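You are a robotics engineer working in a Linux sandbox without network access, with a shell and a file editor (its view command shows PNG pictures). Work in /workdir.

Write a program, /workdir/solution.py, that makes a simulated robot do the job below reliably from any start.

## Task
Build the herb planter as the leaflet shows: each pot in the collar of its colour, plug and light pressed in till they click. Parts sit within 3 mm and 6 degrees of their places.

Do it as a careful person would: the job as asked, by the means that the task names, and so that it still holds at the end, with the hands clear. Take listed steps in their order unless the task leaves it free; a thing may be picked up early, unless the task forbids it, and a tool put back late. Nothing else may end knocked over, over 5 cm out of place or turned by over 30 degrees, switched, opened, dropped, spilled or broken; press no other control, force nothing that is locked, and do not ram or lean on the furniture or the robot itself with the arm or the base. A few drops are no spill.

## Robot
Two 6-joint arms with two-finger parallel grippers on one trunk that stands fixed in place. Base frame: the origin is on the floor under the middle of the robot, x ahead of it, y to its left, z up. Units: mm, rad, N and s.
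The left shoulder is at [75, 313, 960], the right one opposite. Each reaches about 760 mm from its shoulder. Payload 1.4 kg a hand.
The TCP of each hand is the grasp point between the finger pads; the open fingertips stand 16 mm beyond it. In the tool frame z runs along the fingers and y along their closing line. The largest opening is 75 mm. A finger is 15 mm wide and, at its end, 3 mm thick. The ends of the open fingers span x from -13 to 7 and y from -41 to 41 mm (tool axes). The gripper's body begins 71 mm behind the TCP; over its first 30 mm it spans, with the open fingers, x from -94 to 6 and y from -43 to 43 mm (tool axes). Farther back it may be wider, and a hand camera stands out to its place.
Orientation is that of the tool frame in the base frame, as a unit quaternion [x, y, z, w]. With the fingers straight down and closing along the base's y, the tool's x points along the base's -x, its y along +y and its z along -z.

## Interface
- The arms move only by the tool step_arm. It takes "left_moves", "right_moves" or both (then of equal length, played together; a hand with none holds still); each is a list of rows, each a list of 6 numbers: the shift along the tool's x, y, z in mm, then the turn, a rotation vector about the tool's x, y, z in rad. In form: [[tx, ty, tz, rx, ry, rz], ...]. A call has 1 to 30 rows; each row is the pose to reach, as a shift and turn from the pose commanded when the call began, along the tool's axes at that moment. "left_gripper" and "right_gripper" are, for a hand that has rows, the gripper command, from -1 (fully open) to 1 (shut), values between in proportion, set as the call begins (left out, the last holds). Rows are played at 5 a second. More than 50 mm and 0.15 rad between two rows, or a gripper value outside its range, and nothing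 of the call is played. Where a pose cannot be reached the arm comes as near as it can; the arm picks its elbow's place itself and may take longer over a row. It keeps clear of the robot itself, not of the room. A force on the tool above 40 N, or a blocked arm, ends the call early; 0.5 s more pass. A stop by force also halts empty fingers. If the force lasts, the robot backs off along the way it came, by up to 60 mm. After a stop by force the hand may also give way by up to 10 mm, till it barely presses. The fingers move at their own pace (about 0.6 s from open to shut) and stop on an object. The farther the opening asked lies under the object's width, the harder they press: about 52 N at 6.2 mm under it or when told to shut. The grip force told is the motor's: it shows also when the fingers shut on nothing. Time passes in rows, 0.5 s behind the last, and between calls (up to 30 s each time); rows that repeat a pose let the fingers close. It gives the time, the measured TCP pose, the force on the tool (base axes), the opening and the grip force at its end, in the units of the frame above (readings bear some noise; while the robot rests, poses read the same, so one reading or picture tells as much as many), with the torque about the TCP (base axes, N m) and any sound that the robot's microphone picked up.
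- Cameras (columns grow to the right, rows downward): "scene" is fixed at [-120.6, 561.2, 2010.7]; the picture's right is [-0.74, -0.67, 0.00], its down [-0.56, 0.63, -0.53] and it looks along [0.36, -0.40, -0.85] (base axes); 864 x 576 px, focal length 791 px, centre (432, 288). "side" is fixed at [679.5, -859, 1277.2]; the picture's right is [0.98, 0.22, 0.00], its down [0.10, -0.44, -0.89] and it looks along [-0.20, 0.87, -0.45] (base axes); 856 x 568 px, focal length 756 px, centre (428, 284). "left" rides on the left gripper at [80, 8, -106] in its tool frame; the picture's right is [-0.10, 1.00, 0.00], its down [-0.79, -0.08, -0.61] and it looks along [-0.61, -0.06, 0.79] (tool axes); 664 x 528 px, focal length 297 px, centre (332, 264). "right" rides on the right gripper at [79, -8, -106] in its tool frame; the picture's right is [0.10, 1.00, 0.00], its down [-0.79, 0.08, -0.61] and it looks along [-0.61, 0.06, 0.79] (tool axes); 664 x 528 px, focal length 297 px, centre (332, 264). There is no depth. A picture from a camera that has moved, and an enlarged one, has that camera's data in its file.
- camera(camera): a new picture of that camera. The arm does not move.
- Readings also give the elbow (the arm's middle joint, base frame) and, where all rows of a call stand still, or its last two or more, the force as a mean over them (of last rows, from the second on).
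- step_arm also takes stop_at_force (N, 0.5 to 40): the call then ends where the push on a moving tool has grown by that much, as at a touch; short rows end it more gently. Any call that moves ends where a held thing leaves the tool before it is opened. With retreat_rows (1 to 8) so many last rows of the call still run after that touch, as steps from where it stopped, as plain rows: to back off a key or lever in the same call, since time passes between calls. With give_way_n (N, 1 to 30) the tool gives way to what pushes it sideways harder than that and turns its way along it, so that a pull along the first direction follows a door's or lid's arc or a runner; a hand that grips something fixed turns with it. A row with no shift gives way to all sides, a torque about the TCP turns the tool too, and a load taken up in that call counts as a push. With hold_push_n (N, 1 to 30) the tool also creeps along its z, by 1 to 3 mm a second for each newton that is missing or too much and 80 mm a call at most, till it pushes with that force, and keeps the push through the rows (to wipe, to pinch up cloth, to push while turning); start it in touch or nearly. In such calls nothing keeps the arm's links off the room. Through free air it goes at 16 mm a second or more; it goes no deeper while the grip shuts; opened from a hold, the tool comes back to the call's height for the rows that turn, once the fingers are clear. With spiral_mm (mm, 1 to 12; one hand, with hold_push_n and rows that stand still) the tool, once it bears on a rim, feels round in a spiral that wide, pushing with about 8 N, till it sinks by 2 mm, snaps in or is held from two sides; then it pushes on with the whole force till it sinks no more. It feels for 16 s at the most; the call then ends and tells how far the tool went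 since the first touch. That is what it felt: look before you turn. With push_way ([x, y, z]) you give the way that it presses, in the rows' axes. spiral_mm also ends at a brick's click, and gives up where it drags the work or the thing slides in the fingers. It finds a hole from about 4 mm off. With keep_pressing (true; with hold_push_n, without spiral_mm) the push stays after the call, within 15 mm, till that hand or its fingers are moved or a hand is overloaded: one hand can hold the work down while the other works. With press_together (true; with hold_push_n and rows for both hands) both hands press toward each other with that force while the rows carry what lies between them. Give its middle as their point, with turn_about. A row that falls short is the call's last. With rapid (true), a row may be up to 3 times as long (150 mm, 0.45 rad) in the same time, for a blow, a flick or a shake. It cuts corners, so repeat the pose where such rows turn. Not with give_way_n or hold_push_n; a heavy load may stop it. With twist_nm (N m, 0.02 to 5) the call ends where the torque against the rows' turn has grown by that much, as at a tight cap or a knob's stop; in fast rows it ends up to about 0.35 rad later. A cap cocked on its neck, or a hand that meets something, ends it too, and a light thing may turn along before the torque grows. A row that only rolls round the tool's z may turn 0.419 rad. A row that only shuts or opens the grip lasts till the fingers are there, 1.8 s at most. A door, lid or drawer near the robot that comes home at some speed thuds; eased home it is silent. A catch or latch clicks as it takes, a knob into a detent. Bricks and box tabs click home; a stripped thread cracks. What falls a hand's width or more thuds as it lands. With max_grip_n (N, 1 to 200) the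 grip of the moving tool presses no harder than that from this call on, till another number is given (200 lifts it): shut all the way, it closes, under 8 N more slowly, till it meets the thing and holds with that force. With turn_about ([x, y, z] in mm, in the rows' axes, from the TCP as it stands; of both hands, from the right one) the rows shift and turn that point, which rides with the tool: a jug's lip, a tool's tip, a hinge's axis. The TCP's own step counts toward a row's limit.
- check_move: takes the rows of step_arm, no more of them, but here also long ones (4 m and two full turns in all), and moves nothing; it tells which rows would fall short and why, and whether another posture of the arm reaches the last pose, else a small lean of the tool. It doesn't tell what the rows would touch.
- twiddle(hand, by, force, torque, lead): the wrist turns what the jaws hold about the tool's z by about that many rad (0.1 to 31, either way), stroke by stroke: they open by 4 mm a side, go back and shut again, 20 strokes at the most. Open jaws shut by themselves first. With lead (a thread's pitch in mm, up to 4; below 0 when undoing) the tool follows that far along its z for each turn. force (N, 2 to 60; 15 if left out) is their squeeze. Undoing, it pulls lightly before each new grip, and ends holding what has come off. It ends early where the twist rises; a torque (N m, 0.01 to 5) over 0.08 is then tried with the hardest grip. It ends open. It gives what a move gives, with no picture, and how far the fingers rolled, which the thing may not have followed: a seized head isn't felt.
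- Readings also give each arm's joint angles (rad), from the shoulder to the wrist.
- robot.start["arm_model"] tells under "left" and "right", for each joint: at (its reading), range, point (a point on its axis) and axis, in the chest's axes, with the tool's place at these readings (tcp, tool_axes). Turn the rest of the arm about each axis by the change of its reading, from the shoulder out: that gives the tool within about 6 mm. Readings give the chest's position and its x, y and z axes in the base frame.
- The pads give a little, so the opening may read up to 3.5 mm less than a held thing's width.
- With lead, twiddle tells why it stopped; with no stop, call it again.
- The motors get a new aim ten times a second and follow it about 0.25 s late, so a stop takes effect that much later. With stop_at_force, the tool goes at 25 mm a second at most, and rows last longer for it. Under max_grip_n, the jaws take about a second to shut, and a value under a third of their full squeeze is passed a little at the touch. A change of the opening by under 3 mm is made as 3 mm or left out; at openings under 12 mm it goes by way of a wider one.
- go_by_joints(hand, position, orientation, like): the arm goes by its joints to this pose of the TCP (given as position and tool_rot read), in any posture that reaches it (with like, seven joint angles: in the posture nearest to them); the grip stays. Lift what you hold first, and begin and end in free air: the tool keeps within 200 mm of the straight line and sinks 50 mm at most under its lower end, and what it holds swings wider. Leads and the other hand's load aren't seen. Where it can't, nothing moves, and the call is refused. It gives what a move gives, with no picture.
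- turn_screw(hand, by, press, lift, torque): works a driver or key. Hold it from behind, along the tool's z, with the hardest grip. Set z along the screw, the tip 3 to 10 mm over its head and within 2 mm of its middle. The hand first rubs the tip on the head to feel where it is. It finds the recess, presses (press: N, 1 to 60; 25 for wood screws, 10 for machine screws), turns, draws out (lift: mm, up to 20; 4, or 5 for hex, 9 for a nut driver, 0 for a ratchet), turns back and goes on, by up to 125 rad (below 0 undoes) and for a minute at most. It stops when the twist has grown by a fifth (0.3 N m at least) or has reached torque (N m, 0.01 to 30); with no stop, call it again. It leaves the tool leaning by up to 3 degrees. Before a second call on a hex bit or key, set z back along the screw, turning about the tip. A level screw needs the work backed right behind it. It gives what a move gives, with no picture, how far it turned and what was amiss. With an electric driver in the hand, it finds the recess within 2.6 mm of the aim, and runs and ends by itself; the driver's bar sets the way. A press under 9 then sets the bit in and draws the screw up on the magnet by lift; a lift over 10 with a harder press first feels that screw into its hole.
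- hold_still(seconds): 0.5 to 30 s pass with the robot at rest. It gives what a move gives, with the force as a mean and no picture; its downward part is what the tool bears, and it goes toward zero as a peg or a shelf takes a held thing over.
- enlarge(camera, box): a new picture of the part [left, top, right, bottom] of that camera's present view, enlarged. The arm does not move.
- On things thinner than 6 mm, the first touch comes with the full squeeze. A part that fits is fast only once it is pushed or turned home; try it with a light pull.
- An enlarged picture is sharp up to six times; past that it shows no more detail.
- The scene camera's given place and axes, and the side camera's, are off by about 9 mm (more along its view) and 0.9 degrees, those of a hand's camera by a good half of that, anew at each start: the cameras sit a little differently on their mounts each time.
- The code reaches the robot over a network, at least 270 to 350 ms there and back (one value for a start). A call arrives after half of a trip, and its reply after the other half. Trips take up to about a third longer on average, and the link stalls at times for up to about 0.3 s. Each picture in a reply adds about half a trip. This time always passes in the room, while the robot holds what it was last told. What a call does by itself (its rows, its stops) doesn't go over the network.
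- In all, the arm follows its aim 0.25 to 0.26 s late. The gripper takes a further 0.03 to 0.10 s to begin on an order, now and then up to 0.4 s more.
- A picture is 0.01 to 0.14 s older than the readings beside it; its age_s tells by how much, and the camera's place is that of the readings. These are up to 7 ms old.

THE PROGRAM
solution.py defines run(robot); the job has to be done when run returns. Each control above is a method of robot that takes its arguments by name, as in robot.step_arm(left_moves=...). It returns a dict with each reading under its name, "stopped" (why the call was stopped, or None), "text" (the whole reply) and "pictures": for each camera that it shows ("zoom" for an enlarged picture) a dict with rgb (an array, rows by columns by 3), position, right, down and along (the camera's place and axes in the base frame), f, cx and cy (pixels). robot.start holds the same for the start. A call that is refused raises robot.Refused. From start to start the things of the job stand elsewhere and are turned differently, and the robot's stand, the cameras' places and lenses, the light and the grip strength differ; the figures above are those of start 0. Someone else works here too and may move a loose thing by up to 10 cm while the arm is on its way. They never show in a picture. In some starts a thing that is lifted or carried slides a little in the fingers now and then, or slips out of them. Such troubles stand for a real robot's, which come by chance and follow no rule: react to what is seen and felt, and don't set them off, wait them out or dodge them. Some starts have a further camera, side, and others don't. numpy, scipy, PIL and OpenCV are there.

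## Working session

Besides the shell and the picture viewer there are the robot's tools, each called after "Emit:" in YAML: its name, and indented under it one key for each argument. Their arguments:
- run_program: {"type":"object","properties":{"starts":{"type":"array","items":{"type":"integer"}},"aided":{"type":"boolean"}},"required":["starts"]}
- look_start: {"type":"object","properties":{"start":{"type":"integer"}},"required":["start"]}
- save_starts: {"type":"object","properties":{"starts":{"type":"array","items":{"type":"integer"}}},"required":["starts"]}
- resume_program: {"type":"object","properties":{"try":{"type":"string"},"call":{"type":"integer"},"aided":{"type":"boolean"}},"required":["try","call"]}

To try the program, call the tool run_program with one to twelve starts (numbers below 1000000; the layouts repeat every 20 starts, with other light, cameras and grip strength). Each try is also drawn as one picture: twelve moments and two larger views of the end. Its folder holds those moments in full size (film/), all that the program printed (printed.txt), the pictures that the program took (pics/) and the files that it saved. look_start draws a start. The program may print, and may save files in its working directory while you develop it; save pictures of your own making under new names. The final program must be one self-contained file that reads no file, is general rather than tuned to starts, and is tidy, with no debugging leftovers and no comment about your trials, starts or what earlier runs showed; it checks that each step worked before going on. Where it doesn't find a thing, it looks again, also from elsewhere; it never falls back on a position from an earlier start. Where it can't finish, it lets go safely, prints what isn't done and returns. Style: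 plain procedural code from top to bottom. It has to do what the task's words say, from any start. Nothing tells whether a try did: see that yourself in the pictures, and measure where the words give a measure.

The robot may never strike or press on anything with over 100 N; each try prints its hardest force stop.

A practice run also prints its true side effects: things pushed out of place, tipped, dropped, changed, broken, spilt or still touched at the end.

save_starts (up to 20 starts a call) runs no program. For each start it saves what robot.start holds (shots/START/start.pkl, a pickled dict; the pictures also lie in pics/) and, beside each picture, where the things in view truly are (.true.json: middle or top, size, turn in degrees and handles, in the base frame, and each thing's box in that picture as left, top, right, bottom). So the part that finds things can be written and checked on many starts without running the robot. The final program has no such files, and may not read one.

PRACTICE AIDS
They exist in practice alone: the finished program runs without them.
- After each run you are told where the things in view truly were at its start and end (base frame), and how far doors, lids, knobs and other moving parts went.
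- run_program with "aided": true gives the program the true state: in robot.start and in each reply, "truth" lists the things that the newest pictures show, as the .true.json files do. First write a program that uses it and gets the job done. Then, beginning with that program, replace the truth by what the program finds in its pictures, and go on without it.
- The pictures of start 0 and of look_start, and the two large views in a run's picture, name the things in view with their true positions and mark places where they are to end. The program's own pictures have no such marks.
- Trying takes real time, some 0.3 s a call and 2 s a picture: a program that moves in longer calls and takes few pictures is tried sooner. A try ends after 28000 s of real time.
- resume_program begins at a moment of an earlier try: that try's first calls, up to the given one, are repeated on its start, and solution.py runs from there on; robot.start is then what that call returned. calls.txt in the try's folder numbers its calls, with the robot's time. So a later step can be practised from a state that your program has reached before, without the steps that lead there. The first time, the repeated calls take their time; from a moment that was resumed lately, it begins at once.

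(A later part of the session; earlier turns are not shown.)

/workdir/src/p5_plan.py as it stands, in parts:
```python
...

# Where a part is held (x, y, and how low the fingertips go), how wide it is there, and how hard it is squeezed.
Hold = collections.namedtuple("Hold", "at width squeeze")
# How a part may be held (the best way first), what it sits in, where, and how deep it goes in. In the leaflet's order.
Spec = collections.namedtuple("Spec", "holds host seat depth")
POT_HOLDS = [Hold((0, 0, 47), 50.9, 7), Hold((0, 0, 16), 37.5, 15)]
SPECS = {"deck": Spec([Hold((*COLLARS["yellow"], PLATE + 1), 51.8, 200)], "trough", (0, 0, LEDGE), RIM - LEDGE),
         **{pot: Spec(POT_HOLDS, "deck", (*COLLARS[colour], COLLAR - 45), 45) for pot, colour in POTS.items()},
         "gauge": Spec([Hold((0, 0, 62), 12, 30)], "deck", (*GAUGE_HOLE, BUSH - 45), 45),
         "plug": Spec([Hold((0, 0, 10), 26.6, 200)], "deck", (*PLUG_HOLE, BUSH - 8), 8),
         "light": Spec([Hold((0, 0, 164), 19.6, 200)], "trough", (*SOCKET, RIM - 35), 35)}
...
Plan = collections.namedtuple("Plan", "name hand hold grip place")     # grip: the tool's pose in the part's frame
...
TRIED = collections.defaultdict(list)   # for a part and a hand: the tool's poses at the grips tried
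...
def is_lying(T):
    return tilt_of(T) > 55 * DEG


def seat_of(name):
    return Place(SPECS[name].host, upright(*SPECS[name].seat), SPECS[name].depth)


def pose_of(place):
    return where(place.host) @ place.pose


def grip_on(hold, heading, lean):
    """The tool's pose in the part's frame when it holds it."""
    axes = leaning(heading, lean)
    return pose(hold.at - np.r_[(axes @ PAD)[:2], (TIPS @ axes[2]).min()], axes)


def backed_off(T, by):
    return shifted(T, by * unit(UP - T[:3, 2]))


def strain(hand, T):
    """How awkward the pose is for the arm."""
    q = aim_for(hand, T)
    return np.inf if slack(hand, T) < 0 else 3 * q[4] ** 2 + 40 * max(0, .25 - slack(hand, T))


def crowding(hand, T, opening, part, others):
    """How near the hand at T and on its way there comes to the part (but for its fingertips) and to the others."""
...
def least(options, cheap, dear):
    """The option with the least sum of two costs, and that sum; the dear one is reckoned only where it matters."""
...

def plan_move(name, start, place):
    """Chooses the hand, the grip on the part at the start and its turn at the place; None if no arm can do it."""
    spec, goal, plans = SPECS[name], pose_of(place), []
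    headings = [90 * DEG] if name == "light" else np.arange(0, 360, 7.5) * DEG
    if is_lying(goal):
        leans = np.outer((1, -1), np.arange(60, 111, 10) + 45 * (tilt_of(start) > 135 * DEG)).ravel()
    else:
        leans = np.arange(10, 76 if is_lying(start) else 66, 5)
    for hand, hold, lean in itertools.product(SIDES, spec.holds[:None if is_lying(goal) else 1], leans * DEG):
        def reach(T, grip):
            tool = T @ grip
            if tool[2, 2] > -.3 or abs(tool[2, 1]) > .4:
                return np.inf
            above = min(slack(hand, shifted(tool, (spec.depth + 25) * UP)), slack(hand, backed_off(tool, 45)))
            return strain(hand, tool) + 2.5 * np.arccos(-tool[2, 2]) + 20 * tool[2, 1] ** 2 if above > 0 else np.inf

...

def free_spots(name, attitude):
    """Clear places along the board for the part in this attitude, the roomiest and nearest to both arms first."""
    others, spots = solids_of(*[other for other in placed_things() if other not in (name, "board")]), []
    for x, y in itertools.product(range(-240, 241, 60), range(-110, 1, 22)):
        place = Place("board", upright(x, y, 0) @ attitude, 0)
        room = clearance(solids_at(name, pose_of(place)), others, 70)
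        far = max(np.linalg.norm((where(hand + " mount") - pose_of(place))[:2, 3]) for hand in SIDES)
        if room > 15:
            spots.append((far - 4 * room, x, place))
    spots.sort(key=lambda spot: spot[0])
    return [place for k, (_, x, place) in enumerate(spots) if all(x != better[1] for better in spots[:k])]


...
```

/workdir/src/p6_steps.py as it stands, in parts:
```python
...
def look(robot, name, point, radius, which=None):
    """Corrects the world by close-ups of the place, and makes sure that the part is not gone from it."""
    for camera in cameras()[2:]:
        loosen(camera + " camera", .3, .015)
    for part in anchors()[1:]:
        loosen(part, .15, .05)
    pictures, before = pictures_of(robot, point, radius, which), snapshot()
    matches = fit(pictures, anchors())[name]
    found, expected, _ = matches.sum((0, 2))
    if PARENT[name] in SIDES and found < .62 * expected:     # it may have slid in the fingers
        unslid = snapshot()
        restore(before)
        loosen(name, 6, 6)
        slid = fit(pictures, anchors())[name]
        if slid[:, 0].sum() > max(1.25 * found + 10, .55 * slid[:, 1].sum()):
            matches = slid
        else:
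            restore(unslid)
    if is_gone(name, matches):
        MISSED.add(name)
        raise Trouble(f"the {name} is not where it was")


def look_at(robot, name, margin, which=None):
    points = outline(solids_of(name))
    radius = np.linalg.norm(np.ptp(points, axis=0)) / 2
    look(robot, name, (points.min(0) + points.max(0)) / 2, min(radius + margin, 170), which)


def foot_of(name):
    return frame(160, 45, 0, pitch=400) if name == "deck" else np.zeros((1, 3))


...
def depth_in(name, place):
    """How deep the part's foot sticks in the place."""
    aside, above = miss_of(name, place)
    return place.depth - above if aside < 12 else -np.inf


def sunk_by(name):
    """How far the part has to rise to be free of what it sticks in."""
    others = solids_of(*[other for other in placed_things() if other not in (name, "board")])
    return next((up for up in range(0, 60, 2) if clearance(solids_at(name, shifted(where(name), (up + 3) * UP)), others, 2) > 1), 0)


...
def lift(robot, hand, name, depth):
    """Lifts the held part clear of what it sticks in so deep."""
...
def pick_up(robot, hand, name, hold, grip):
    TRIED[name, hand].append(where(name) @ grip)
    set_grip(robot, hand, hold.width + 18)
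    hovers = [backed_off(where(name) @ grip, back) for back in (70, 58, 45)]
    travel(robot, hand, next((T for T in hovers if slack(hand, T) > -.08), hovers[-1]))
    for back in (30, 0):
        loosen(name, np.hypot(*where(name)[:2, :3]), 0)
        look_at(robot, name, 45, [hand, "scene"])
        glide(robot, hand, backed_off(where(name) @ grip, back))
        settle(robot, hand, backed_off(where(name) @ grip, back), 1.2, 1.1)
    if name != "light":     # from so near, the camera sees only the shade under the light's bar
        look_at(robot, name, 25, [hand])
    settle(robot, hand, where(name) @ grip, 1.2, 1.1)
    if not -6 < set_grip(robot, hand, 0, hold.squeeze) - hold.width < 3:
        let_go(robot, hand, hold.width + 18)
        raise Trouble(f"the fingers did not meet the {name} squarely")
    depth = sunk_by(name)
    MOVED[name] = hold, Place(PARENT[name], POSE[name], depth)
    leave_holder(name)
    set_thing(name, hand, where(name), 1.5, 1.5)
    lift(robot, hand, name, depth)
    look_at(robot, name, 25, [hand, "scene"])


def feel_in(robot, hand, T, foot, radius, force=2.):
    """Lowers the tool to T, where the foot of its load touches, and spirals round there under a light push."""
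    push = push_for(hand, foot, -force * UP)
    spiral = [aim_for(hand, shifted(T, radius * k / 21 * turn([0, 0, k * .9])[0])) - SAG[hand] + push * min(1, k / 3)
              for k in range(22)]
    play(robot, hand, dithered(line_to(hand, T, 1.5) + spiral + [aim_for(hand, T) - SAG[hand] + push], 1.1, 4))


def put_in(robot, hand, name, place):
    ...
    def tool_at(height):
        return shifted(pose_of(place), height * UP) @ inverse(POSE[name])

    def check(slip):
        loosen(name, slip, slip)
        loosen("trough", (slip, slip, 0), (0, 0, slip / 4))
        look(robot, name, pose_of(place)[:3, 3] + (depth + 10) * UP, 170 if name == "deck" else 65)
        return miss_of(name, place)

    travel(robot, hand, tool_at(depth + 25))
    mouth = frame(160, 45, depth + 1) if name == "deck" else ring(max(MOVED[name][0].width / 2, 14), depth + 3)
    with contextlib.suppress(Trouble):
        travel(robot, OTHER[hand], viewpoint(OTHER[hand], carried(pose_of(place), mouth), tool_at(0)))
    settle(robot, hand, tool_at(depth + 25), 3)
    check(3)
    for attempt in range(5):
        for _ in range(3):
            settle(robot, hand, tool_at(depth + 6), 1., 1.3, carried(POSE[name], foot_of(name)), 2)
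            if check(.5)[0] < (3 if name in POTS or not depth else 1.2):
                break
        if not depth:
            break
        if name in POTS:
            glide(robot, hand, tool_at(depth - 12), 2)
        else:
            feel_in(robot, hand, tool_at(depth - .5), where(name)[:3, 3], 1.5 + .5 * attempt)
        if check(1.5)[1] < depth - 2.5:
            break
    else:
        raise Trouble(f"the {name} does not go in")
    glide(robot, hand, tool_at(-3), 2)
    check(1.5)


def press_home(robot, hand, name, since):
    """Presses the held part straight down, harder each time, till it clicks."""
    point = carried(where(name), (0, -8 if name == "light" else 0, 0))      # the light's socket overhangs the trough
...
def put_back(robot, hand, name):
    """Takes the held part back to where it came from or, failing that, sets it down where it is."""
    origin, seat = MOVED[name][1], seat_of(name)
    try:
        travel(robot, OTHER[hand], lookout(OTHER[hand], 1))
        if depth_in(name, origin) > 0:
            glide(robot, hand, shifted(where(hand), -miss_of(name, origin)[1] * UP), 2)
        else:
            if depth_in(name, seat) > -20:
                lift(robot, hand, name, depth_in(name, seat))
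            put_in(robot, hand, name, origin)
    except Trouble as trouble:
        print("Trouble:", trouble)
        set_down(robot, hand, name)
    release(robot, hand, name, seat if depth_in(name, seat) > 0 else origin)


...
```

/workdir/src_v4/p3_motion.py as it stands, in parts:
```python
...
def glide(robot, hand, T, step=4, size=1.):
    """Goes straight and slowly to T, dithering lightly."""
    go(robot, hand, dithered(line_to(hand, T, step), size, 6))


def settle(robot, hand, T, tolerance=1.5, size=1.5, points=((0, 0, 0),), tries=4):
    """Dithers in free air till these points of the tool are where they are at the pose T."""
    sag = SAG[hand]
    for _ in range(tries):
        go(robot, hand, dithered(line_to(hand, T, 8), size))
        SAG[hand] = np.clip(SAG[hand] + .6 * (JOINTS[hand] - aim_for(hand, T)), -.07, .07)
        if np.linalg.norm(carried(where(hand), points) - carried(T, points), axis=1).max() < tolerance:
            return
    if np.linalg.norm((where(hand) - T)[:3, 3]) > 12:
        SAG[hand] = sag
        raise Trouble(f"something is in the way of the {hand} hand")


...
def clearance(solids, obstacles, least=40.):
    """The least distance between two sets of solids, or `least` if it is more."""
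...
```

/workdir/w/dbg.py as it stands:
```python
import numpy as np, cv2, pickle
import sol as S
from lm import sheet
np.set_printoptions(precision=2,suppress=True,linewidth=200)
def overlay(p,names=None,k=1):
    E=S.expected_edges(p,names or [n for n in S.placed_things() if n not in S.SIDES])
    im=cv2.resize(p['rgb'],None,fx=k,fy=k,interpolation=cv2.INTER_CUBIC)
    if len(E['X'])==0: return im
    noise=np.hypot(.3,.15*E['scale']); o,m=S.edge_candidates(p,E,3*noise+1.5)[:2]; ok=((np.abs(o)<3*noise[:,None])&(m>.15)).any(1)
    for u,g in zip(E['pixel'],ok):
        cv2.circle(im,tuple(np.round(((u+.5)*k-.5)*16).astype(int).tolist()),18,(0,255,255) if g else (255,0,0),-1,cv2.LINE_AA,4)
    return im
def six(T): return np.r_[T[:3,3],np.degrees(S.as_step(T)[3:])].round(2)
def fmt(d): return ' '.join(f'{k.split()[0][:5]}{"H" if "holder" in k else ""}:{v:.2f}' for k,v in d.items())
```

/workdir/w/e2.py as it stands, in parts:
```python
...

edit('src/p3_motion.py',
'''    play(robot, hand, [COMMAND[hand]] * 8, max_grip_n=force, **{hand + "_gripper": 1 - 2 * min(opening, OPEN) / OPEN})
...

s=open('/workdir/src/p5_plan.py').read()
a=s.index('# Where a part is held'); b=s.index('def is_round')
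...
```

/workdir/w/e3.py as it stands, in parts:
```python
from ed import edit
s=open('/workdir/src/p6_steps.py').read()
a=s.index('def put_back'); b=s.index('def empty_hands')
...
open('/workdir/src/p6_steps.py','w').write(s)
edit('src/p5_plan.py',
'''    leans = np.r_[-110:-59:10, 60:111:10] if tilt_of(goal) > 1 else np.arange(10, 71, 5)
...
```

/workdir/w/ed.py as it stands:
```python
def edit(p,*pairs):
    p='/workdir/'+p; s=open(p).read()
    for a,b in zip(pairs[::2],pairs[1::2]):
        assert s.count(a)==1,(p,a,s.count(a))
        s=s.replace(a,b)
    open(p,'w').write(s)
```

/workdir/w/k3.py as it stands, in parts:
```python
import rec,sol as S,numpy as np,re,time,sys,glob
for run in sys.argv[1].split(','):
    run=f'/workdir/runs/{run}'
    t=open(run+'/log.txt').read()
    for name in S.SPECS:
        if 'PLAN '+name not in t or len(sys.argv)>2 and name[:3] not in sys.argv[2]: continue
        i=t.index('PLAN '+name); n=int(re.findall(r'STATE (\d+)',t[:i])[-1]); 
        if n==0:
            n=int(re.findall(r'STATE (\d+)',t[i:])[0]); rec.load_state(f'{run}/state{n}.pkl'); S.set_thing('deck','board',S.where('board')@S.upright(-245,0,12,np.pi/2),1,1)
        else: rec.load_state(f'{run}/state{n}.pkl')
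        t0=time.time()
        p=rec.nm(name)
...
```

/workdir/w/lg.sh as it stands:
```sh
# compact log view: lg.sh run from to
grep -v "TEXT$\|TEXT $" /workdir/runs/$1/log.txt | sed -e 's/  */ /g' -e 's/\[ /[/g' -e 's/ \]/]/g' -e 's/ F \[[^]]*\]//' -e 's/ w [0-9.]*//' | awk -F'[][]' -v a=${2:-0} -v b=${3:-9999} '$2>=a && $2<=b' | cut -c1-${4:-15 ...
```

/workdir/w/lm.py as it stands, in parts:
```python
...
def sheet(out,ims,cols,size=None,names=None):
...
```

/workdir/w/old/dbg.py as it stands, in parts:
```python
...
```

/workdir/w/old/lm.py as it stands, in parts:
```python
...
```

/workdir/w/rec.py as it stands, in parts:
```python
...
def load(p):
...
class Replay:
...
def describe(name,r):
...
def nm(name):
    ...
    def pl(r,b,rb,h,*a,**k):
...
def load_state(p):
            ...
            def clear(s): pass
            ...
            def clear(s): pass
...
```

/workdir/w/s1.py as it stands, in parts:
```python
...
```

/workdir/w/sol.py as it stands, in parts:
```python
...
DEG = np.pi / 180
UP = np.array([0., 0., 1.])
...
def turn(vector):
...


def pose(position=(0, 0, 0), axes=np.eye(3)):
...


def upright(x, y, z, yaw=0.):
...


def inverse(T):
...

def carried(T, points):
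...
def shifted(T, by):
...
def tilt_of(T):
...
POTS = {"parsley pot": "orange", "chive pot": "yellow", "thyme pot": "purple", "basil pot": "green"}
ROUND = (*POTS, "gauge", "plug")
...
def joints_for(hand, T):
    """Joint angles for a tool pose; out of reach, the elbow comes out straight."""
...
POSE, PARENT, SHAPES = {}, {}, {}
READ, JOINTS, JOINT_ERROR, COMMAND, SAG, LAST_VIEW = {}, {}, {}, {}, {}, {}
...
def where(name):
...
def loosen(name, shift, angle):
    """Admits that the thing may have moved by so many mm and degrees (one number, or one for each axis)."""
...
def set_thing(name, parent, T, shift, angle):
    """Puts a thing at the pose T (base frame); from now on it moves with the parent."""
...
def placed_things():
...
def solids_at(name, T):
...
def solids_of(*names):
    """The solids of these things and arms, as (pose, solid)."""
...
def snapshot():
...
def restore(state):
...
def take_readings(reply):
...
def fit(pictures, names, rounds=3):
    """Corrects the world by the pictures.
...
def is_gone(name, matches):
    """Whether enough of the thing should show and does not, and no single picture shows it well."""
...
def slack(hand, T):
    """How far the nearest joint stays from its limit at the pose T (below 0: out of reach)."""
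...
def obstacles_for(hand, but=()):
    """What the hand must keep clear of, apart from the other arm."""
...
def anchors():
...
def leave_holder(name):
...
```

```bash
cd /workdir/w; ls ../runs/044_start92/pics | sed -n '1,400p' | awk -F_ '$1>=188 && $1<=196' | grep png; cat sh.py; python - <<'E'
import rec,sol as S,numpy as np
from dbg import six
for r,n in (('044_start92',381),('040_start74',196)):
    rec.load_state(f'/workdir/runs/{r}/state{n}.pkl')
    for k in S.placed_things(): print(r,k,S.PARENT[k],S.where(k)[:3,3].round(),S.where(k)[:3,2].round(2))
E
```

```text
188_zoom.png
189_zoom.png
190_left.png
191_right.png
192_side.png
import sys,glob
from lm import *
run=sys.argv[1]; fs=[f for n in sys.argv[2].split(',') for f in sorted(glob.glob(f'/workdir/runs/{run}/ov/{n}*'))]
sheet('/workdir/w/a.png',[Image.open(f) for f in fs],int(sys.argv[3]) if len(sys.argv)>3 else 2,int(sys.argv[4]) if len(sys.argv)>4 else 640,[f.split('/')[-1] for f in fs])
044_start92 board None [552. -70. 759.] [0. 0. 1.]
044_start92 trough board [581. -71. 759.] [-0.  0.  1.]
044_start92 deck trough [581. -70. 821.] [-0.  0.  1.]
044_start92 deck holder board [550. 174. 760.] [-0.01  0.    1.  ]
044_start92 plug board [ 506. -321.  758.] [-0. -0.  1.]
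044_start92 gauge board [587. 279. 759.] [0. 0. 1.]
044_start92 gauge holder gauge [587. 279. 757.] [0. 0. 1.]
044_start92 light board [ 637. -361.  759.] [-0.04  0.    1.  ]
044_start92 light holder light [ 637. -361.  759.] [-0.04  0.    1.  ]
044_start92 parsley pot board [589. 233. 775.] [-0.79  0.58  0.19]
044_start92 chive pot deck [582. -75. 790.] [-0.  0.  1.]
044_start92 thyme pot deck [581. -10. 790.] [0. 0. 1.]
044_start92 basil pot deck [581.  55. 790.] [-0.  0.  1.]
040_start74 board None [554. -70. 761.] [ 0. -0.  1.]
040_start74 trough board [583. -68. 762.] [-0.  0.  1.]
040_start74 deck trough [582. -68. 824.] [-0.  0.  1.]
040_start74 deck holder board [553. 179. 762.] [-0.01  0.    1.  ]
040_start74 plug board [ 510. -319.  761.] [ 0. -0.  1.]
040_start74 gauge board [587. 285. 762.] [ 0.02 -0.02  1.  ]
040_start74 gauge holder gauge [587. 285. 760.] [ 0.02 -0.02  1.  ]
040_start74 light board [ 641. -359.  763.] [-0.04  0.    1.  ]
040_start74 light holder light [ 641. -359.  763.] [-0.04  0.    1.  ]
040_start74 parsley pot board [544. 275. 777.] [ 0.75 -0.63  0.19]
040_start74 chive pot board [ 435. -314.  762.] [-0.  0.  1.]
040_start74 thyme pot board [427. 283. 761.] [-0. -0.  1.]
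040_start74 basil pot board [ 435. -400.  762.] [-0.  0.  1.]
```

```bash
cd /workdir/w; python - <<'E'
from lm import *
import glob
fs=['/workdir/runs/044_start92/pics/190_left.png','/workdir/runs/044_start92/pics/188_zoom.png']+sorted(glob.glob('/workdir/runs/040_start74/pics/19*_left.png'))[:1]+sorted(glob.glob('/workdir/runs/040_start74/pics/19*_zoom.png'))[:1]
sheet('/workdir/w/a.png',[Image.open(f) for f in fs],2,640,[f[-25:] for f in fs])
E
```

```text
(no output)
```

View /workdir/w/a.png

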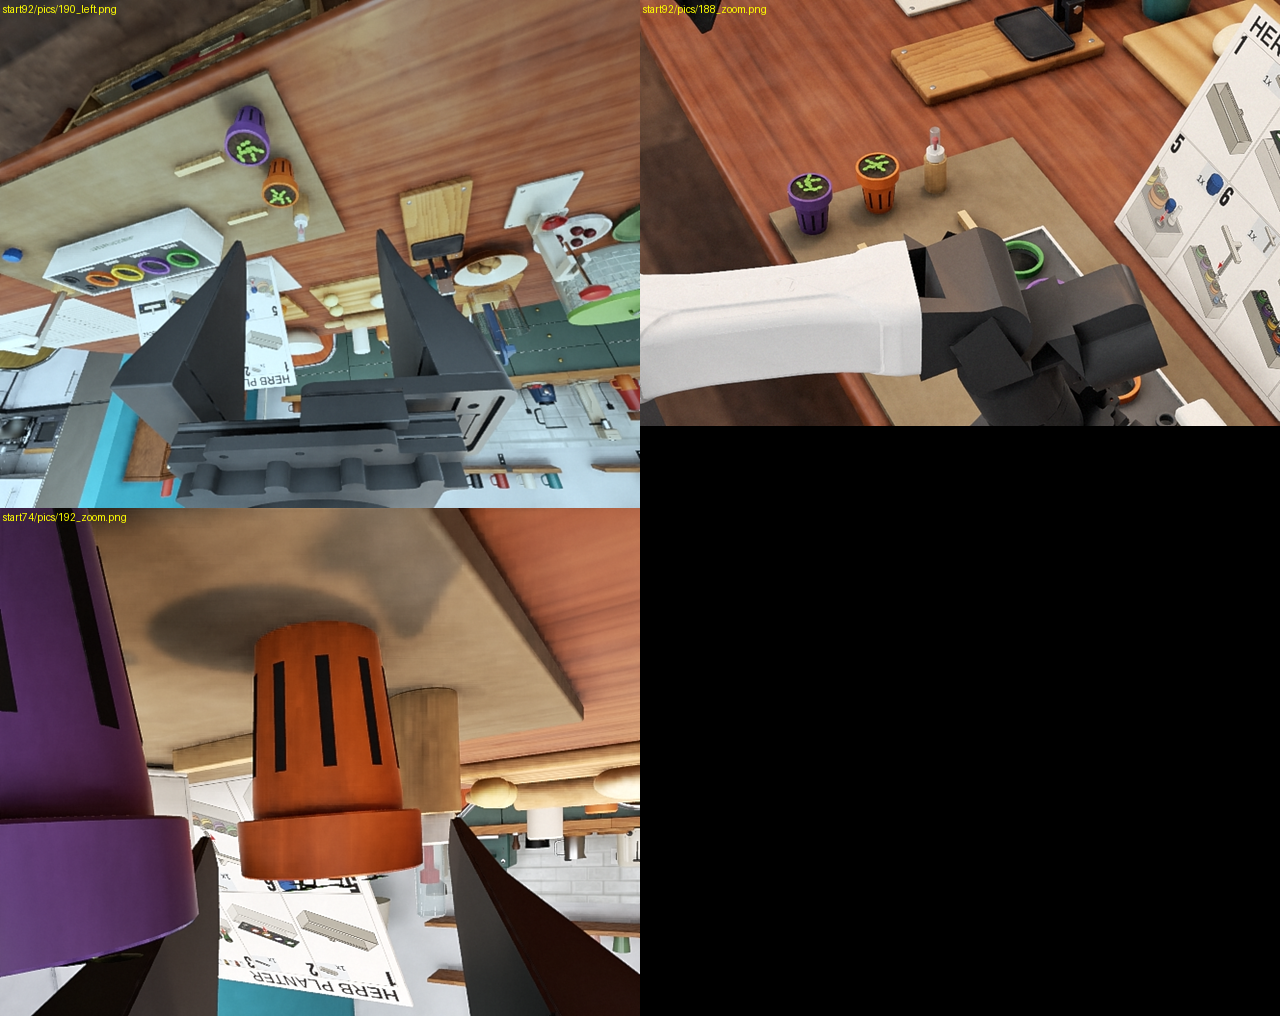

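```bash
cd /workdir/w; ls ../runs/044_start92/ov | grep '^388\|^194\|^381'; python sh.py 044_start92 388 3 520
```

```text
194_0left.jpg
194_0right.jpg
194_0scene.jpg
194_0side.jpg
194_1scene.jpg
194_2left.jpg
194_3right.jpg
194_4side.jpg
381_0left.jpg
381_0right.jpg
381_0scene.jpg
381_0side.jpg
388_0left.jpg
388_0right.jpg
388_0scene.jpg
388_0side.jpg
```

View /workdir/w/a.png

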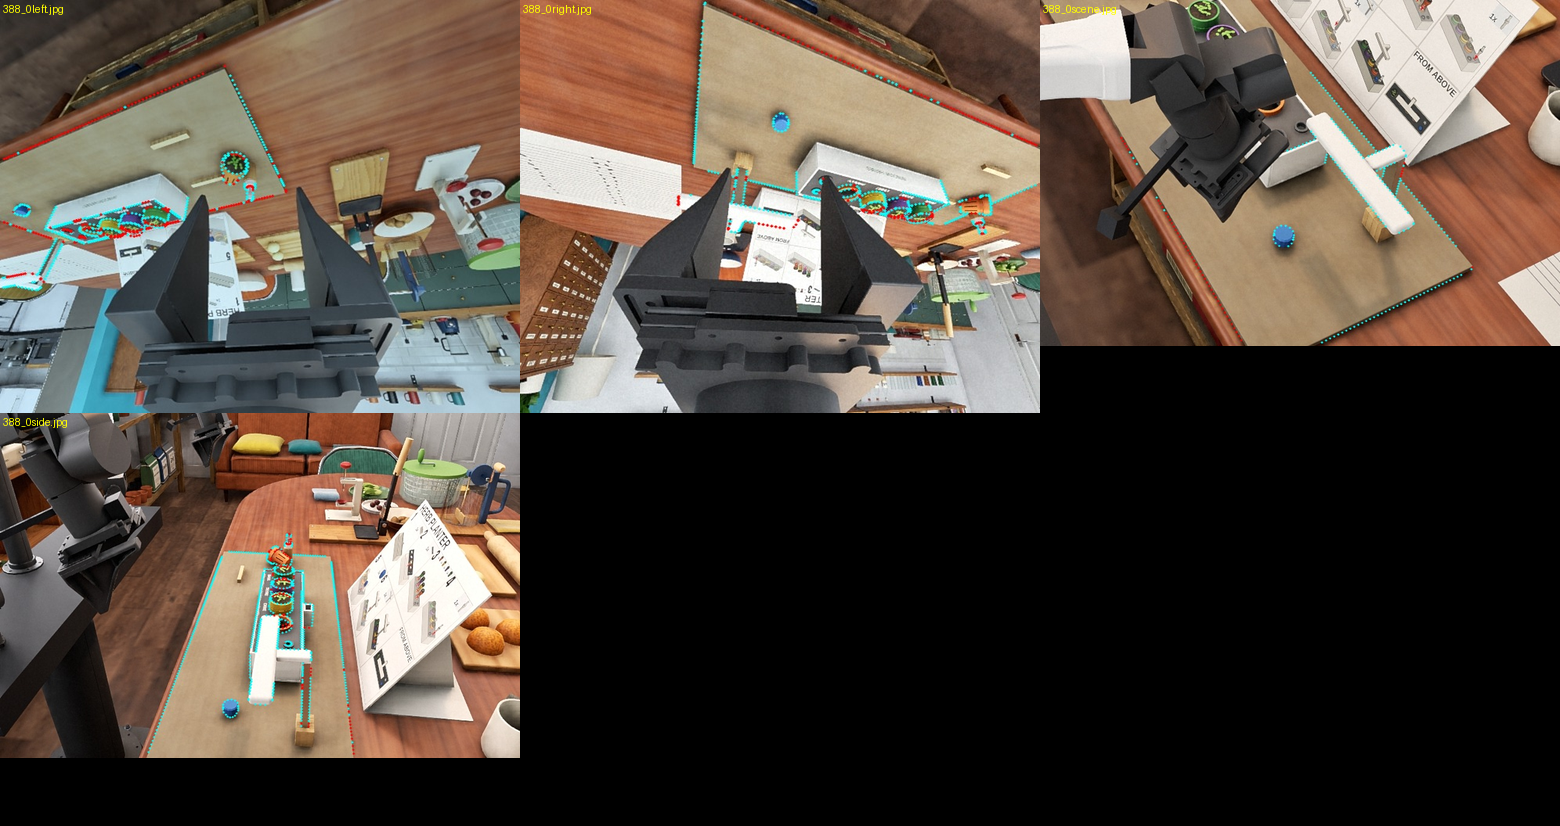

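```bash
cd /workdir; cp -r src src_v5; cd w; cat > k10.py <<'E'
import rec,sol as S,numpy as np,time,sys
D=S.DEG
C=[('044_start92',381),('040_start74',196)]
for r,n in C[int(sys.argv[1])::2]:
    name='parsley pot'; rec.load_state(f'/workdir/runs/{r}/state{n}.pkl'); S.TRIED.clear()
    for k in S.POTS:
        if k!=name: S.set_thing(k,'deck',S.pose_of(S.seat_of(k)),1,1)
    for k in range(5):
        t=time.time(); pl=rec.nm(name); print(r,'   ',pl and rec.describe(name,pl),pl and S.pose_of(pl.place)[:3,3].round(),round(time.time()-t),'s',flush=True)
        if not pl or pl.place.host!='board': break
        S.set_thing(name,'board',S.pose_of(pl.place),1,1)
E
python - <<'E'
from ed import edit
edit('src/p5_plan.py','np.outer((1, -1), np.arange(60, 111, 10) + 45 * (tilt_of(start) > 135 * DEG)).ravel()','np.outer((1, -1), np.arange(20, 161, 10)).ravel()',
'''        def reach(T, grip):
            tool = T @ grip
''','''        if hold != spec.holds[0] and abs(lean) < 55 * DEG:      # the rim would be in the fingers' way
            continue

        def reach(T, grip):
            tool = T @ grip
''')
E
sh mk.sh; (python k10.py 0 > o0.txt 2>&1 &  python k10.py 1 > o1.txt 2>&1; wait); cat o0.txt o1.txt
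```

```text
044_start92     parsley pot left w51 | head -51 lean 41 top 143 | head -90 lean 39 top 90 to board [442. -10. 775.] 4 s
044_start92     parsley pot left w51 | head -53 lean 31 top 90 | head -52 lean 55 to deck [ 581. -140.  790.] 0 s
040_start74     None None 11 s
```

```bash
cd /workdir/runs; for d in */; do f=$d/log.txt; [ -f $f ] || continue; awk -v d=$d '/PLAN/{n=$3} /TEXT.*held thing left/{print d, $1, n}' $f; done | column -c 200; ls -d */ | wc -l; grep -l "held thing left" 041*/printed.txt
```

```text
89
041_start86/printed.txtbash: column: command not found
```

```bash
cd /workdir/runs; for d in */; do f=$d/log.txt; [ -f $f ] || continue; awk -v d=$d '/PLAN/{n=$3} /TEXT.*held thing left/{printf "%s %s %s; ", d, $1, n}' $f; done; echo; ls -d */ | tr '\n' ' '; echo; for d in */; do f=$d/log.txt; [ -f $f ] || continue; awk -v d=$d '/PLAN/{n=$3} /TEXT.*thud/{printf "%s %s %s; ", d, $1, n}' $f; done
```

```text
029_start48/ [164] chive; 029_start48/ [260] thyme; 029_start48/ [312] thyme; 029_start49/ [531] light; 033_start56/ [223] thyme; 033_start62/ [578] light; 039_start73/ [368] chive; 039_start75/ [111] parsley; 040_start57/ [322] chive; 042_start86/ [160] parsley; 043_start86/ [189] parsley; 044_start101/ [89] deck; 044_start106/ [174] parsley; 044_start92/ [185] parsley; 
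018_start1/ 020_start1/ 021_start1/ 023_start1/ 024_start1/ 025_start1/ 026_start1/ 028_start0/ 028_start25/ 028_start26/ 028_start27/ 028_start28/ 028_start29/ 028_start3/ 028_start30/ 028_start31/ 028_start33/ 028_start34/ 028_start35/ 029_start41/ 029_start42/ 029_start43/ 029_start44/ 029_start45/ 029_start46/ 029_start47/ 029_start48/ 029_start49/ 029_start50/ 029_start51/ 029_start52/ 030_start48/ 031_start43/ 033_start53/ 033_start54/ 033_start55/ 033_start56/ 033_start57/ 033_start58/ 033_start59/ 033_start60/ 033_start61/ 033_start62/ 033_start65/ 033_start68/ 034_start56/ 035_start48/ 036_start56/ 037_start56/ 038_start56/ 039_start70/ 039_start71/ 039_start72/ 039_start73/ 039_start74/ 039_start75/ 040_start57/ 040_start61/ 040_start74/ 040_start76/ 040_start77/ 040_start78/ 041_start80/ 041_start81/ 041_start82/ 041_start83/ 041_start84/ 041_start85/ 041_start86/ 041_start87/ 041_start88/ 041_start89/ 041_start90/ 041_start91/ 042_start81/ 042_start86/ 043_start86/ 044_start100/ 044_start101/ 044_start106/ 044_start81/ 044_start92/ 044_start93/ 044_start94/ 044_start95/ 044_start96/ 044_start97/ 044_start98/ 044_start99/ 
029_start48/ [260] thyme; 039_start73/ [320] chive; 040_start61/ [407] thyme; 040_start76/ [224] chive; 044_start106/ [716] light; 
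```

```bash
cd /workdir/w; sh lg.sh 029_start49 520 560 150 | grep -v " fit " | head -30; echo; sh lg.sh 033_start62 565 640 150 | grep -v " fit " | head -40; tail -3 ../runs/033_start62/printed.txt ../runs/029_start49/printed.txt
```

```text
[522] settle r miss [-0.3 -1.5 0.6] 
[527] settle r miss [1. 0.4 0.8] 
[531] TEXT stopped in row 13 (right hand): the held thing left the tool; the commanded pose is now the measured one
[531] feel_in r miss [-7.8 2.2 -10.9] stopped in row 13 (right hand): the held thing left the tool; the commanded pose is now the measured one
[534] PRINT Trouble: the light is not where it was
[534] STATE 534
[535] grip r (0, 200) 0.0 44.3
[536] travel l miss [2.7 1.8 2.4] 
[537] travel r miss [6.3 -3. 3.8] 
[542] FIND light False 
[543] travel l miss [-1.7 2.1 0.] 
[544] travel r miss [-0.6 1.1 5.3] 
[549] FIND light False 
[550] travel l miss [3.4 3.8 2.2] 
[551] travel r miss [3.2 -3.1 6.7] 
[556] FIND light False 
[557] travel l miss [-1. 1.9 1.3] 
[558] travel r miss [1.2 -1.9 5.7] 

[566] settle r miss [-0.2 -0.6 0.1] 
[569] glide r miss [1.1 -0.3 0.6] 
[570] settle r miss [0.2 0.1 -0.5] 
[573] settle r miss [-0.3 -0.1 0.4] 
[574] grip r (0, 200) 19.6 53.5
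[578] TEXT stopped in row 7 (right hand): the held thing left the tool; the commanded pose is now the measured one
[578] PRINT Trouble: the right arm fell short: stopped in row 7 (right hand): the held thing left the tool; the commanded pose is now the measured one
[578] STATE 578
[579] grip r (0, 200) 0.0 36.4
[580] grip r (37.5,) 38.1 0.0
[581] travel l miss [2.6 2.2 0.2] 
[582] travel r miss [5.3 -0.1 1.5] 
[587] FIND light True [637.3 -357.4 759.6 2.1 -1.6 -89.9]
[587] STOCK done: ['deck', 'parsl', 'chive', 'thyme', 'basil', 'gauge', 'plug']
[587] PLAN light right head 0 lean 57 spin 0 to trough t 1848
[588] grip r (37.6,) 38.1 0.0
[589] travel r miss [0.6 -2.5 9.8] 
[592] glide r miss [1.2 -0.9 2.5] 
[596] settle r miss [1.2 -0.2 -0.3] 
[599] glide r miss [-2. 1.4 0.3] 
[601] settle r miss [-0.5 0.6 -0.4] 
[603] settle r miss [0.6 -0.1 -0.8] 
[604] grip r (0, 200) 19.6 53.0
[612] DRAWN 8
[613] glide r miss [-2.4 0.4 -9.] inhand [-0. -7.2 176.9 -94.3 94.2 48.8] 
[615] settle r miss [-1.7 0.1 -3.1] inhand [-0. -7.2 176.9 -94.3 94.2 48.8] 
[618] travel r miss [0.2 -0.9 5.9] off [-1.1 0.6 65.9 0.2 0.6 0.5] 
[619] travel l miss [4.6 8.2 3.5] 
[620] settle r miss [0.7 0.6 -0.6] off [-1.2 0.1 59.3 -0.2 0.2 0.2] 
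[625] settle r miss [-0.9 0.2 0.5] off [-0.4 -0.6 41.5 0.1 0.1 0.1] 
[630] settle r miss [0. -1.8 0.7] off [1.7 0.5 41.8 0.2 0. -0.2] 
[635] feel_in r miss [-1.7 0.7 -10.5] off [-0.5 -5.9 23.8 -1.3 -0. 0.1] 
[639] glide r miss [-1.1 -0.4 6.4] off [-0. -0.4 3.4 0.2 0.1 0.1] tail: option used in invalid context -- 3
```

```bash
cd /workdir/w; python - <<'E'
from ed import edit
s=open('/workdir/src/p5_plan.py').read()
a=s.index('def plan_move'); b=s.index('def free_spots')
new='''def plan_grip(name, hand, hold, lean, start, place):
    """The best plan with this hand, hold and lean, as (cost, plan): the grip's heading, and the part's turn at the place."""
    goal = pose_of(place)

    def reach(T, grip):
        tool = T @ grip
        if tool[2, 2] > -.3 or abs(tool[2, 1]) > .4:
            return np.inf
        above = min(slack(hand, shifted(tool, (SPECS[name].depth + 25) * UP)), slack(hand, backed_off(tool, 45)))
        return strain(hand, tool) + 2.5 * np.arccos(-tool[2, 2]) + 20 * tool[2, 1] ** 2 if above > 0 else np.inf

    def taking(grip):
        again = sum(3 * np.exp(-((start @ grip - T)[:3, :3] ** 2).sum() / .25) for T in TRIED[name, hand])
        part, others = solids_at(name, start), obstacles_for(hand, [name])
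        return again + crowding(hand, start @ grip, hold.width + hold.spare, part, others)

    def leaving(T, grip):
        part, others = solids_at(name, T) + solids_of(place.host), obstacles_for(hand, [name, place.host])
        return crowding(hand, T @ grip, hold.width + 7, part, others)

    headings = [90 * DEG] if name == "light" else np.arange(0, 360, 7.5) * DEG
    grips = [grip_on(hold, heading, lean) for heading in headings]
    if name not in ROUND:
        cost, grip = least(grips, lambda g: reach(start, g) + reach(goal, g), lambda g: taking(g) + leaving(goal, g))
        return cost, Plan(name, hand, hold, grip, place)
    cost, grip = least(grips, lambda g: reach(start, g), taking)
    spins = [upright(0, 0, 0, heading) for heading in headings if cost < np.inf]
    more, spin = least(spins, lambda s: reach(goal @ s, grip), lambda s: leaving(goal @ s, grip))
    return cost + more, more < np.inf and Plan(name, hand, hold, grip, place._replace(pose=place.pose @ spin))


def plan_move(name, start, place):
    """Plans to take the part from the pose `start` to the place, by the first hold that will do, if any."""
    holds, leans = SPECS[name].holds, np.outer((1, -1), np.arange(20, 161, 10)).ravel()
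    if not is_lying(pose_of(place)):
        holds, leans = holds[:1], np.arange(10, 76 if is_lying(start) else 66, 5)
    for hold in holds + [hold._replace(spare=10) for hold in holds]:
        cost, plan = min((plan_grip(name, hand, hold, lean * DEG, start, place)
                          for hand in SIDES for lean in leans if abs(lean) >= hold.least_lean), key=lambda pair: pair[0])
        if cost < np.inf:
            return plan
    return None


'''
open('/workdir/src/p5_plan.py','w').write(s[:a]+new+s[b:])
edit('src/p5_plan.py','''# Where a part is held (x, y, and how low the fingertips go), how wide it is there, and how hard it is squeezed.
Hold = collections.namedtuple("Hold", "at width squeeze")
''','''# Where a part is held (x, y, and how low the fingertips go), how wide it is there, how hard it is squeezed,
# how many degrees the fingers must lean off its axis to get there, and how much wider they open.
Hold = collections.namedtuple("Hold", "at width squeeze least_lean spare", defaults=(0, 18))
''','Hold((0, 0, 16), 37.5, 15)]','Hold((0, 0, 16), 37.5, 15, 60), Hold((0, 0, 1), 35, 15, 60)]')
s=open('/workdir/src/p6_steps.py').read()
s=s.replace('hold.width + 18','hold.width + hold.spare')
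open('/workdir/src/p6_steps.py','w').write(s)
E
sh mk.sh; (python k10.py 0 > o0.txt 2>&1 &  python k10.py 1 > o1.txt 2>&1; wait); cat o0.txt o1.txt; python k3.py 039_start70
```

```text
044_start92     parsley pot left w51 | head -51 lean 41 top 143 | head -90 lean 39 top 90 to board [442. -10. 775.] 8 s
044_start92     parsley pot left w51 | head -53 lean 31 top 90 | head -52 lean 55 to deck [ 581. -140.  790.] 0 s
040_start74     parsley pot left w35 | head -31 lean 41 top -40 | head -90 lean 41 top -90 to board [444. -10. 778.] 2 s
040_start74     parsley pot right w51 | head 81 lean 34 top -90 | head 30 lean 45 to deck [ 582. -138.  793.] 1 s
start70 deck left w52 | head 68 lean 45 | head -23 lean 45 to trough 1s
start70 parsley pot left w51 | head -22 lean 55 | head -38 lean 55 to deck 1s
start70 chive pot right w51 | head 0 lean 30 | head 44 lean 30 to deck 2s
start70 thyme pot left w51 | head 37 lean 40 | head -38 lean 40 to deck 2s
start70 basil pot right w51 | head 22 lean 45 | head 51 lean 45 to deck 1s
start70 gauge left w12 | head 0 lean 35 | head -38 lean 35 to board 7s
start70 plug right w27 | head -2 lean 35 | head 6 lean 35 to deck 2s
start70 light right w20 | head -0 lean 57 | head -1 lean 55 to trough 0s
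```

```bash
cd /workdir/w; python - <<'E'
from ed import edit
edit('src/p6_steps.py','''    found, expected, _ = matches.sum((0, 2))
    if PARENT[name] in SIDES and found < .62 * expected:     # it may have slid in the fingers
        unslid = snapshot()
        restore(before)
        loosen(name, 6, 6)
        slid = fit(pictures, anchors())[name]
        if slid[:, 0].sum() > max(1.25 * found + 10, .55 * slid[:, 1].sum()):
            matches = slid
        else:
            restore(unslid)
''','''    for swivel in (0, 8, -8, 16, -16, 26, -26) if PARENT[name] in SIDES else ():    # it may have slid in the fingers
        found, expected, _ = matches.sum((0, 2))
        if found >= .62 * expected or swivel and not is_gone(name, matches):
            break
        kept = snapshot()
        restore(before)
        POSE[name] = pose(axes=turn([0, swivel * DEG, 0])) @ POSE[name]
        loosen(name, 6, 6)
        slid = fit(pictures, anchors())[name]
        if slid[:, 0].sum() > max(1.25 * found + 10, .55 * slid[:, 1].sum()):
            matches = slid
        else:
            restore(kept)
''')
E
sh mk.sh; cat > t1.py <<'E'
import rec,sol as S,numpy as np,pickle,glob,re,sys,cv2
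from dbg import six,overlay
from lm import *
run='/workdir/runs/'+sys.argv[1]; N=int(sys.argv[2])
L=rec.load(run+'/rec.pkl'); st=rec.load(run+'/states.pkl')
ns=sorted(int(re.findall(r'state(\d+)',f)[0]) for f in glob.glob(run+'/state[0-9]*.pkl'))
rec.load_state(f'{run}/state{[n for n in ns if n<N][-1]}.pkl')
prev=[s for s in st if s[0]<N][-1]; now=[s for s in st if s[0]==N][0]; name=now[1]
for k in S.THINGS:
    if k in prev[4] and k not in S.SIDES and 'holder' not in k:
        if k==name: S.leave_holder(k); h=prev[5][k]; S.set_thing(k,h,np.eye(4),1.5,1.5); S.POSE[k]=S.inverse(prev[4][h])@prev[4][k]
for h in S.SIDES: S.JOINT_ERROR[h]=S.joints_for(h,prev[4][h])-prev[3][h]
S.take_readings([e for e in L[:N+1] if e[0]=='step_arm'][-1][2])
for h in S.SIDES: S.loosen(h,.005,.5)
S.loosen('trough',2,.5)
pics=[dict(L[N-len(now[2])+1+k][2]['pictures']['zoom'],camera=c) for k,c in enumerate(now[2])]
S.pictures_of=lambda *a:pics
f=S.fit
def g(*a):
    r=f(*a); print(r[name].sum((0,2)),six(S.inverse(S.pose_of(S.seat_of(name)))@S.where(name)).round(1)); return r
S.fit=g
try: S.look(None,name,0,0)
except S.Trouble as t: print(t)
sheet('/workdir/w/a.png',[Image.fromarray(overlay(p,S.anchors())) for p in pics],3,520,[p['camera'] for p in pics])
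E
python t1.py 044_start106 705
```

```text
[ 33. 209.   0.] [11.1 27.5 28.4  5.2 -0.1 -0.4]
[ 33. 203.   0.] [13.3 27.  28.9  4.5  0.2  0.4]
[ 89. 195.   0.] [ 6.4  3.5 26.6 -8.5 -5.7  2.5]
[ 39. 222.   3.] [ 9.9 47.5 27.2 11.3 -1.3 -0.8]
[141. 161.   0.] [ 10.7 -13.2  29.4 -11.8   1.6  -1. ]
```

View /workdir/w/a.png

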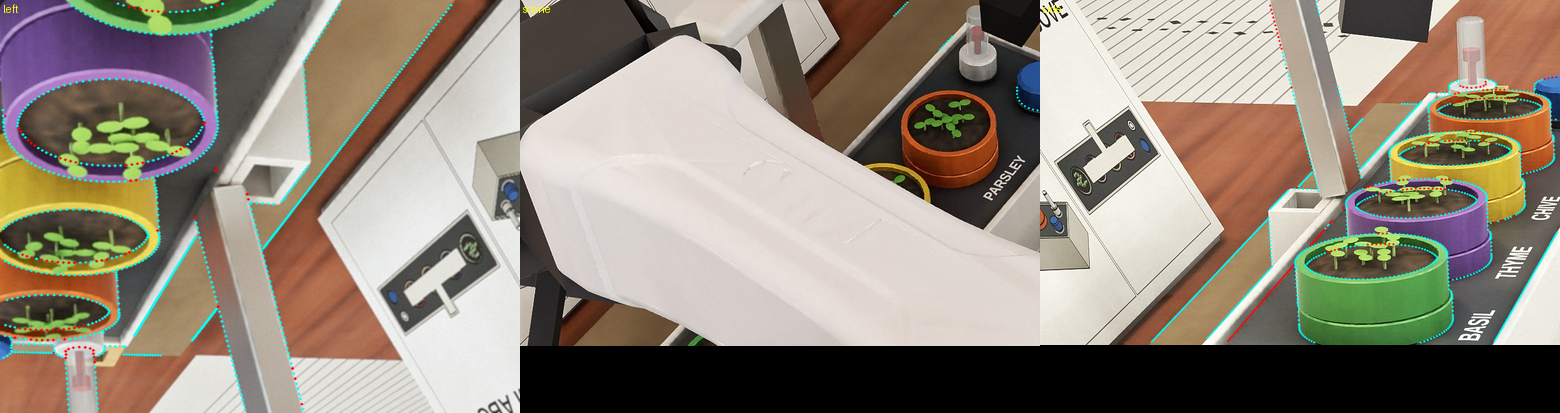

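```bash
cd /workdir/w; python - <<'E'
from ed import edit
edit('src/p6_steps.py','''        for _ in range(3):
            settle(robot, hand, tool_at(depth + 6), 1., 1.3, carried(POSE[name], foot_of(name)), 2)
            if check(.5)[0] < (3 if name in POTS or not depth else 1.2):
                break
        if not depth:
            break
        if name in POTS:
            glide(robot, hand, tool_at(depth - 12), 2)
        else:
            feel_in(robot, hand, tool_at(depth - .5), where(name)[:3, 3], 1.5 + .5 * attempt)
        if check(1.5)[1] < depth - 2.5:
            break
''','''        for _ in range(3):
            if aside > 4 and above < depth + 15:    # too low to go so far across
                glide(robot, hand, shifted(where(hand), (depth + 23 - above) * UP), 3)
                settle(robot, hand, tool_at(depth + 23), 3)
            settle(robot, hand, tool_at(depth + 8), 1., 1.3, carried(POSE[name], foot_of(name)), 2)
            aside, above = check(.5)
            if aside < (3 if name in POTS or not depth else 1.2):
                break
        if not depth:
            break
        if aside > 4:
            continue
        if name in POTS:
            glide(robot, hand, tool_at(depth - 12), 2)
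        else:
            feel_in(robot, hand, tool_at(depth - .5), where(name)[:3, 3], 1.5 + .5 * attempt)
        aside, above = check(1.5)
        if aside < 8 and above < depth - 2.5:
            break
''','''    check(3)
''','''    aside, above = check(3)
''','''            if depth_in(name, seat) > -20:
                lift(robot, hand, name, depth_in(name, seat))
''','''            if clearance(solids_of(name), obstacles_for(hand)) < 15:
                lift(robot, hand, name, sunk_by(name))
                look_at(robot, name, 25, [hand, "scene"])
''')
edit('src/p3_motion.py','''    if np.linalg.norm((where(hand) - T)[:3, 3]) > 12:
        SAG[hand] = sag
        raise''','''    miss = np.linalg.norm((where(hand) - T)[:3, 3])
    if miss > 7:    # that is a touch, not sag
        SAG[hand] = sag
    if miss > 12:
        raise''')
E
sh mk.sh; python r6.py 028_start0 | tail -3; python s1.py 044 deck | cut -c1-200;  python s1.py 044 gauge | cut -c1-200; python s1.py 044 plug | cut -c1-200
```

```text
start0 s tro:1 dec:3 bas:3 chi:3 thy:5 par:3 plu:3 gau:5 lig:2
   0 5 tro:2/81 dec:3/52 bas:2/83 chi:3/83 thy:4/72 par:3/70 plu:2/85 gau:4/68 lig:1/73
44_100 2.9/32 1.2/14 1.7/14 0.4/17 F 1.6/1 G 1.3/0 1.2/-0
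44_101 2.6/32 1.5/13 0.7/13 F 1.6/1 G 0.6/1 1.1/-0
44_106 1.9/30 1.0/7 1.3/15 0.4/14 F 1.0/0 G 0.6/0 1.2/-0
44_81 1.5/31 0.3/14 F 1.7/0 G 1.2/-0 1.3/0
44_92 3.2/31 1.2/16 2.0/18 0.8/14 F 1.8/1 G 1.4/-0 1.3/-0
44_93 5.3/27 2.7/13 1.5/17 1.9/8 F 1.1/0 G 1.3/0 1.2/-0
44_94 1.2/33 2.1/14 0.3/14 F 4.0/7 0.3/14 F 1.4/0 G 1.1/0 1.0/-0
44_95 0.6/31 0.2/15 F 0.8/0 G 0.8/0 0.9/-0
44_96 1.3/30 0.3/14 F 4.3/4 1.3/16 F 1.6/1 G 1.1/0 1.3/0
44_97 2.5/30 1.7/10 1.6/13 2.2/12 F 1.2/0 G 1.2/1 1.1/0
44_98 1.1/31 1.1/14 0.9/14 F 1.8/0 G 1.1/0 1.2/-0
44_99 7.2/28 1.8/16 1.9/11 1.5/13 F 1.3/0 G 1.8/0 1.5/-0
44_100 1.5/69 0.1/49 F 0.4/38 G 1.2/-0 0.8/-1
44_101 0.5/69 *0.5/70 0.8/50 *0.8/53 F 0.5/38 G 1.4/-1 1.2/-1
44_106 1.7/71 *1.9/71 1.9/53 *1.9/53 1.5/51 *1.4/51 2.1/54 *2.2/51 F 0.3/39 *0.4/35 G 2.1/4 *2.4/-1 1.2/-2
44_81 2.6/69 *2.6/69 1.5/50 1.4/49 *1.4/49 1.6/55 F 0.5/36 G 1.7/-1 *1.4/-1 0.9/-2
44_93 1.7/70 *1.8/72 2.8/49 2.2/54 2.1/50 F 0.6/38 G 1.7/-1 0.9/-1
44_94 0.5/70 *0.5/70 0.7/48 *0.7/51 F 0.4/35 G 1.5/0 1.2/-1
44_95 3.2/69 *3.2/69 1.9/52 *1.9/52 1.6/49 *1.6/49 0.4/50 *0.4/50 F 0.4/33 *0.4/33 G 1.6/-1 0.4/-1
44_96 0.4/70 *0.4/73 0.1/51 *0.1/54 F 0.7/34 G 2.3/-1 *2.1/-1 1.5/-1
44_97 0.1/71 *0.1/71 1.6/53 *1.6/56 0.4/50 F 0.5/34 G 2.2/-1 2.0/1
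44_98 2.6/72 *2.6/72 0.6/50 *0.5/53 F 0.8/36 G 1.8/-1 1.5/-1
44_99 1.9/72 *1.9/72 0.8/51 *0.6/50 F 0.5/32 G 2.2/-1 0.9/-1
44_100 2.2/33 2.0/12 0.4/12 F 0.5/3 G 0.9/1 0.1/-0
44_101 3.0/31 0.9/15 F 1.2/3 G 0.6/2 *0.6/2 0.1/0
44_106 2.5/33 1.8/14 1.8/16 0.1/14 F 1.0/2 G 0.9/1 0.1/-0
44_81 1.2/34 0.2/15 F 1.4/2 G 0.9/1 0.1/-0
44_93 0.5/34 1.1/11 F 1.3/2 *2.5/1 G 0.4/1 0.1/-0
44_94 1.3/33 1.1/13 F 0.6/2 G 1.2/2 0.2/-0
44_95 0.8/35 1.2/14 F 0.5/2 G 0.9/1 0.1/-0
44_96 1.7/34 0.6/13 F 0.5/1 G 0.6/1 0.2/-0
44_97 0.9/32 0.9/15 F 0.6/1 G 1.3/1 0.3/-0
44_98 1.2/33 1.5/12 0.4/13 F 0.8/2 G 1.2/2 0.2/0
44_99 3.1/32 1.4/14 0.9/15 F 0.6/2 G 1.2/1 0.2/-0
```

```bash
cd /workdir; du -sh runs; rm -rf runs/018_* runs/020_* runs/021_* runs/023_* runs/024_* runs/025_* runs/026_* runs/029_start4[1-7] runs/029_start5* runs/03[01]_* runs/033_start5[3-57-9] runs/033_start6[0158] runs/028_start2[5-9] runs/028_start3?; du -sh runs; df -h . | tail -1; cat solution.py
```

```text
40G	runs
28G	runs
/dev/vda        252G   29G   53G  36% /
import sys; sys.path.insert(0,'/workdir/w')
import rec
def run(robot): rec.full(robot)
```

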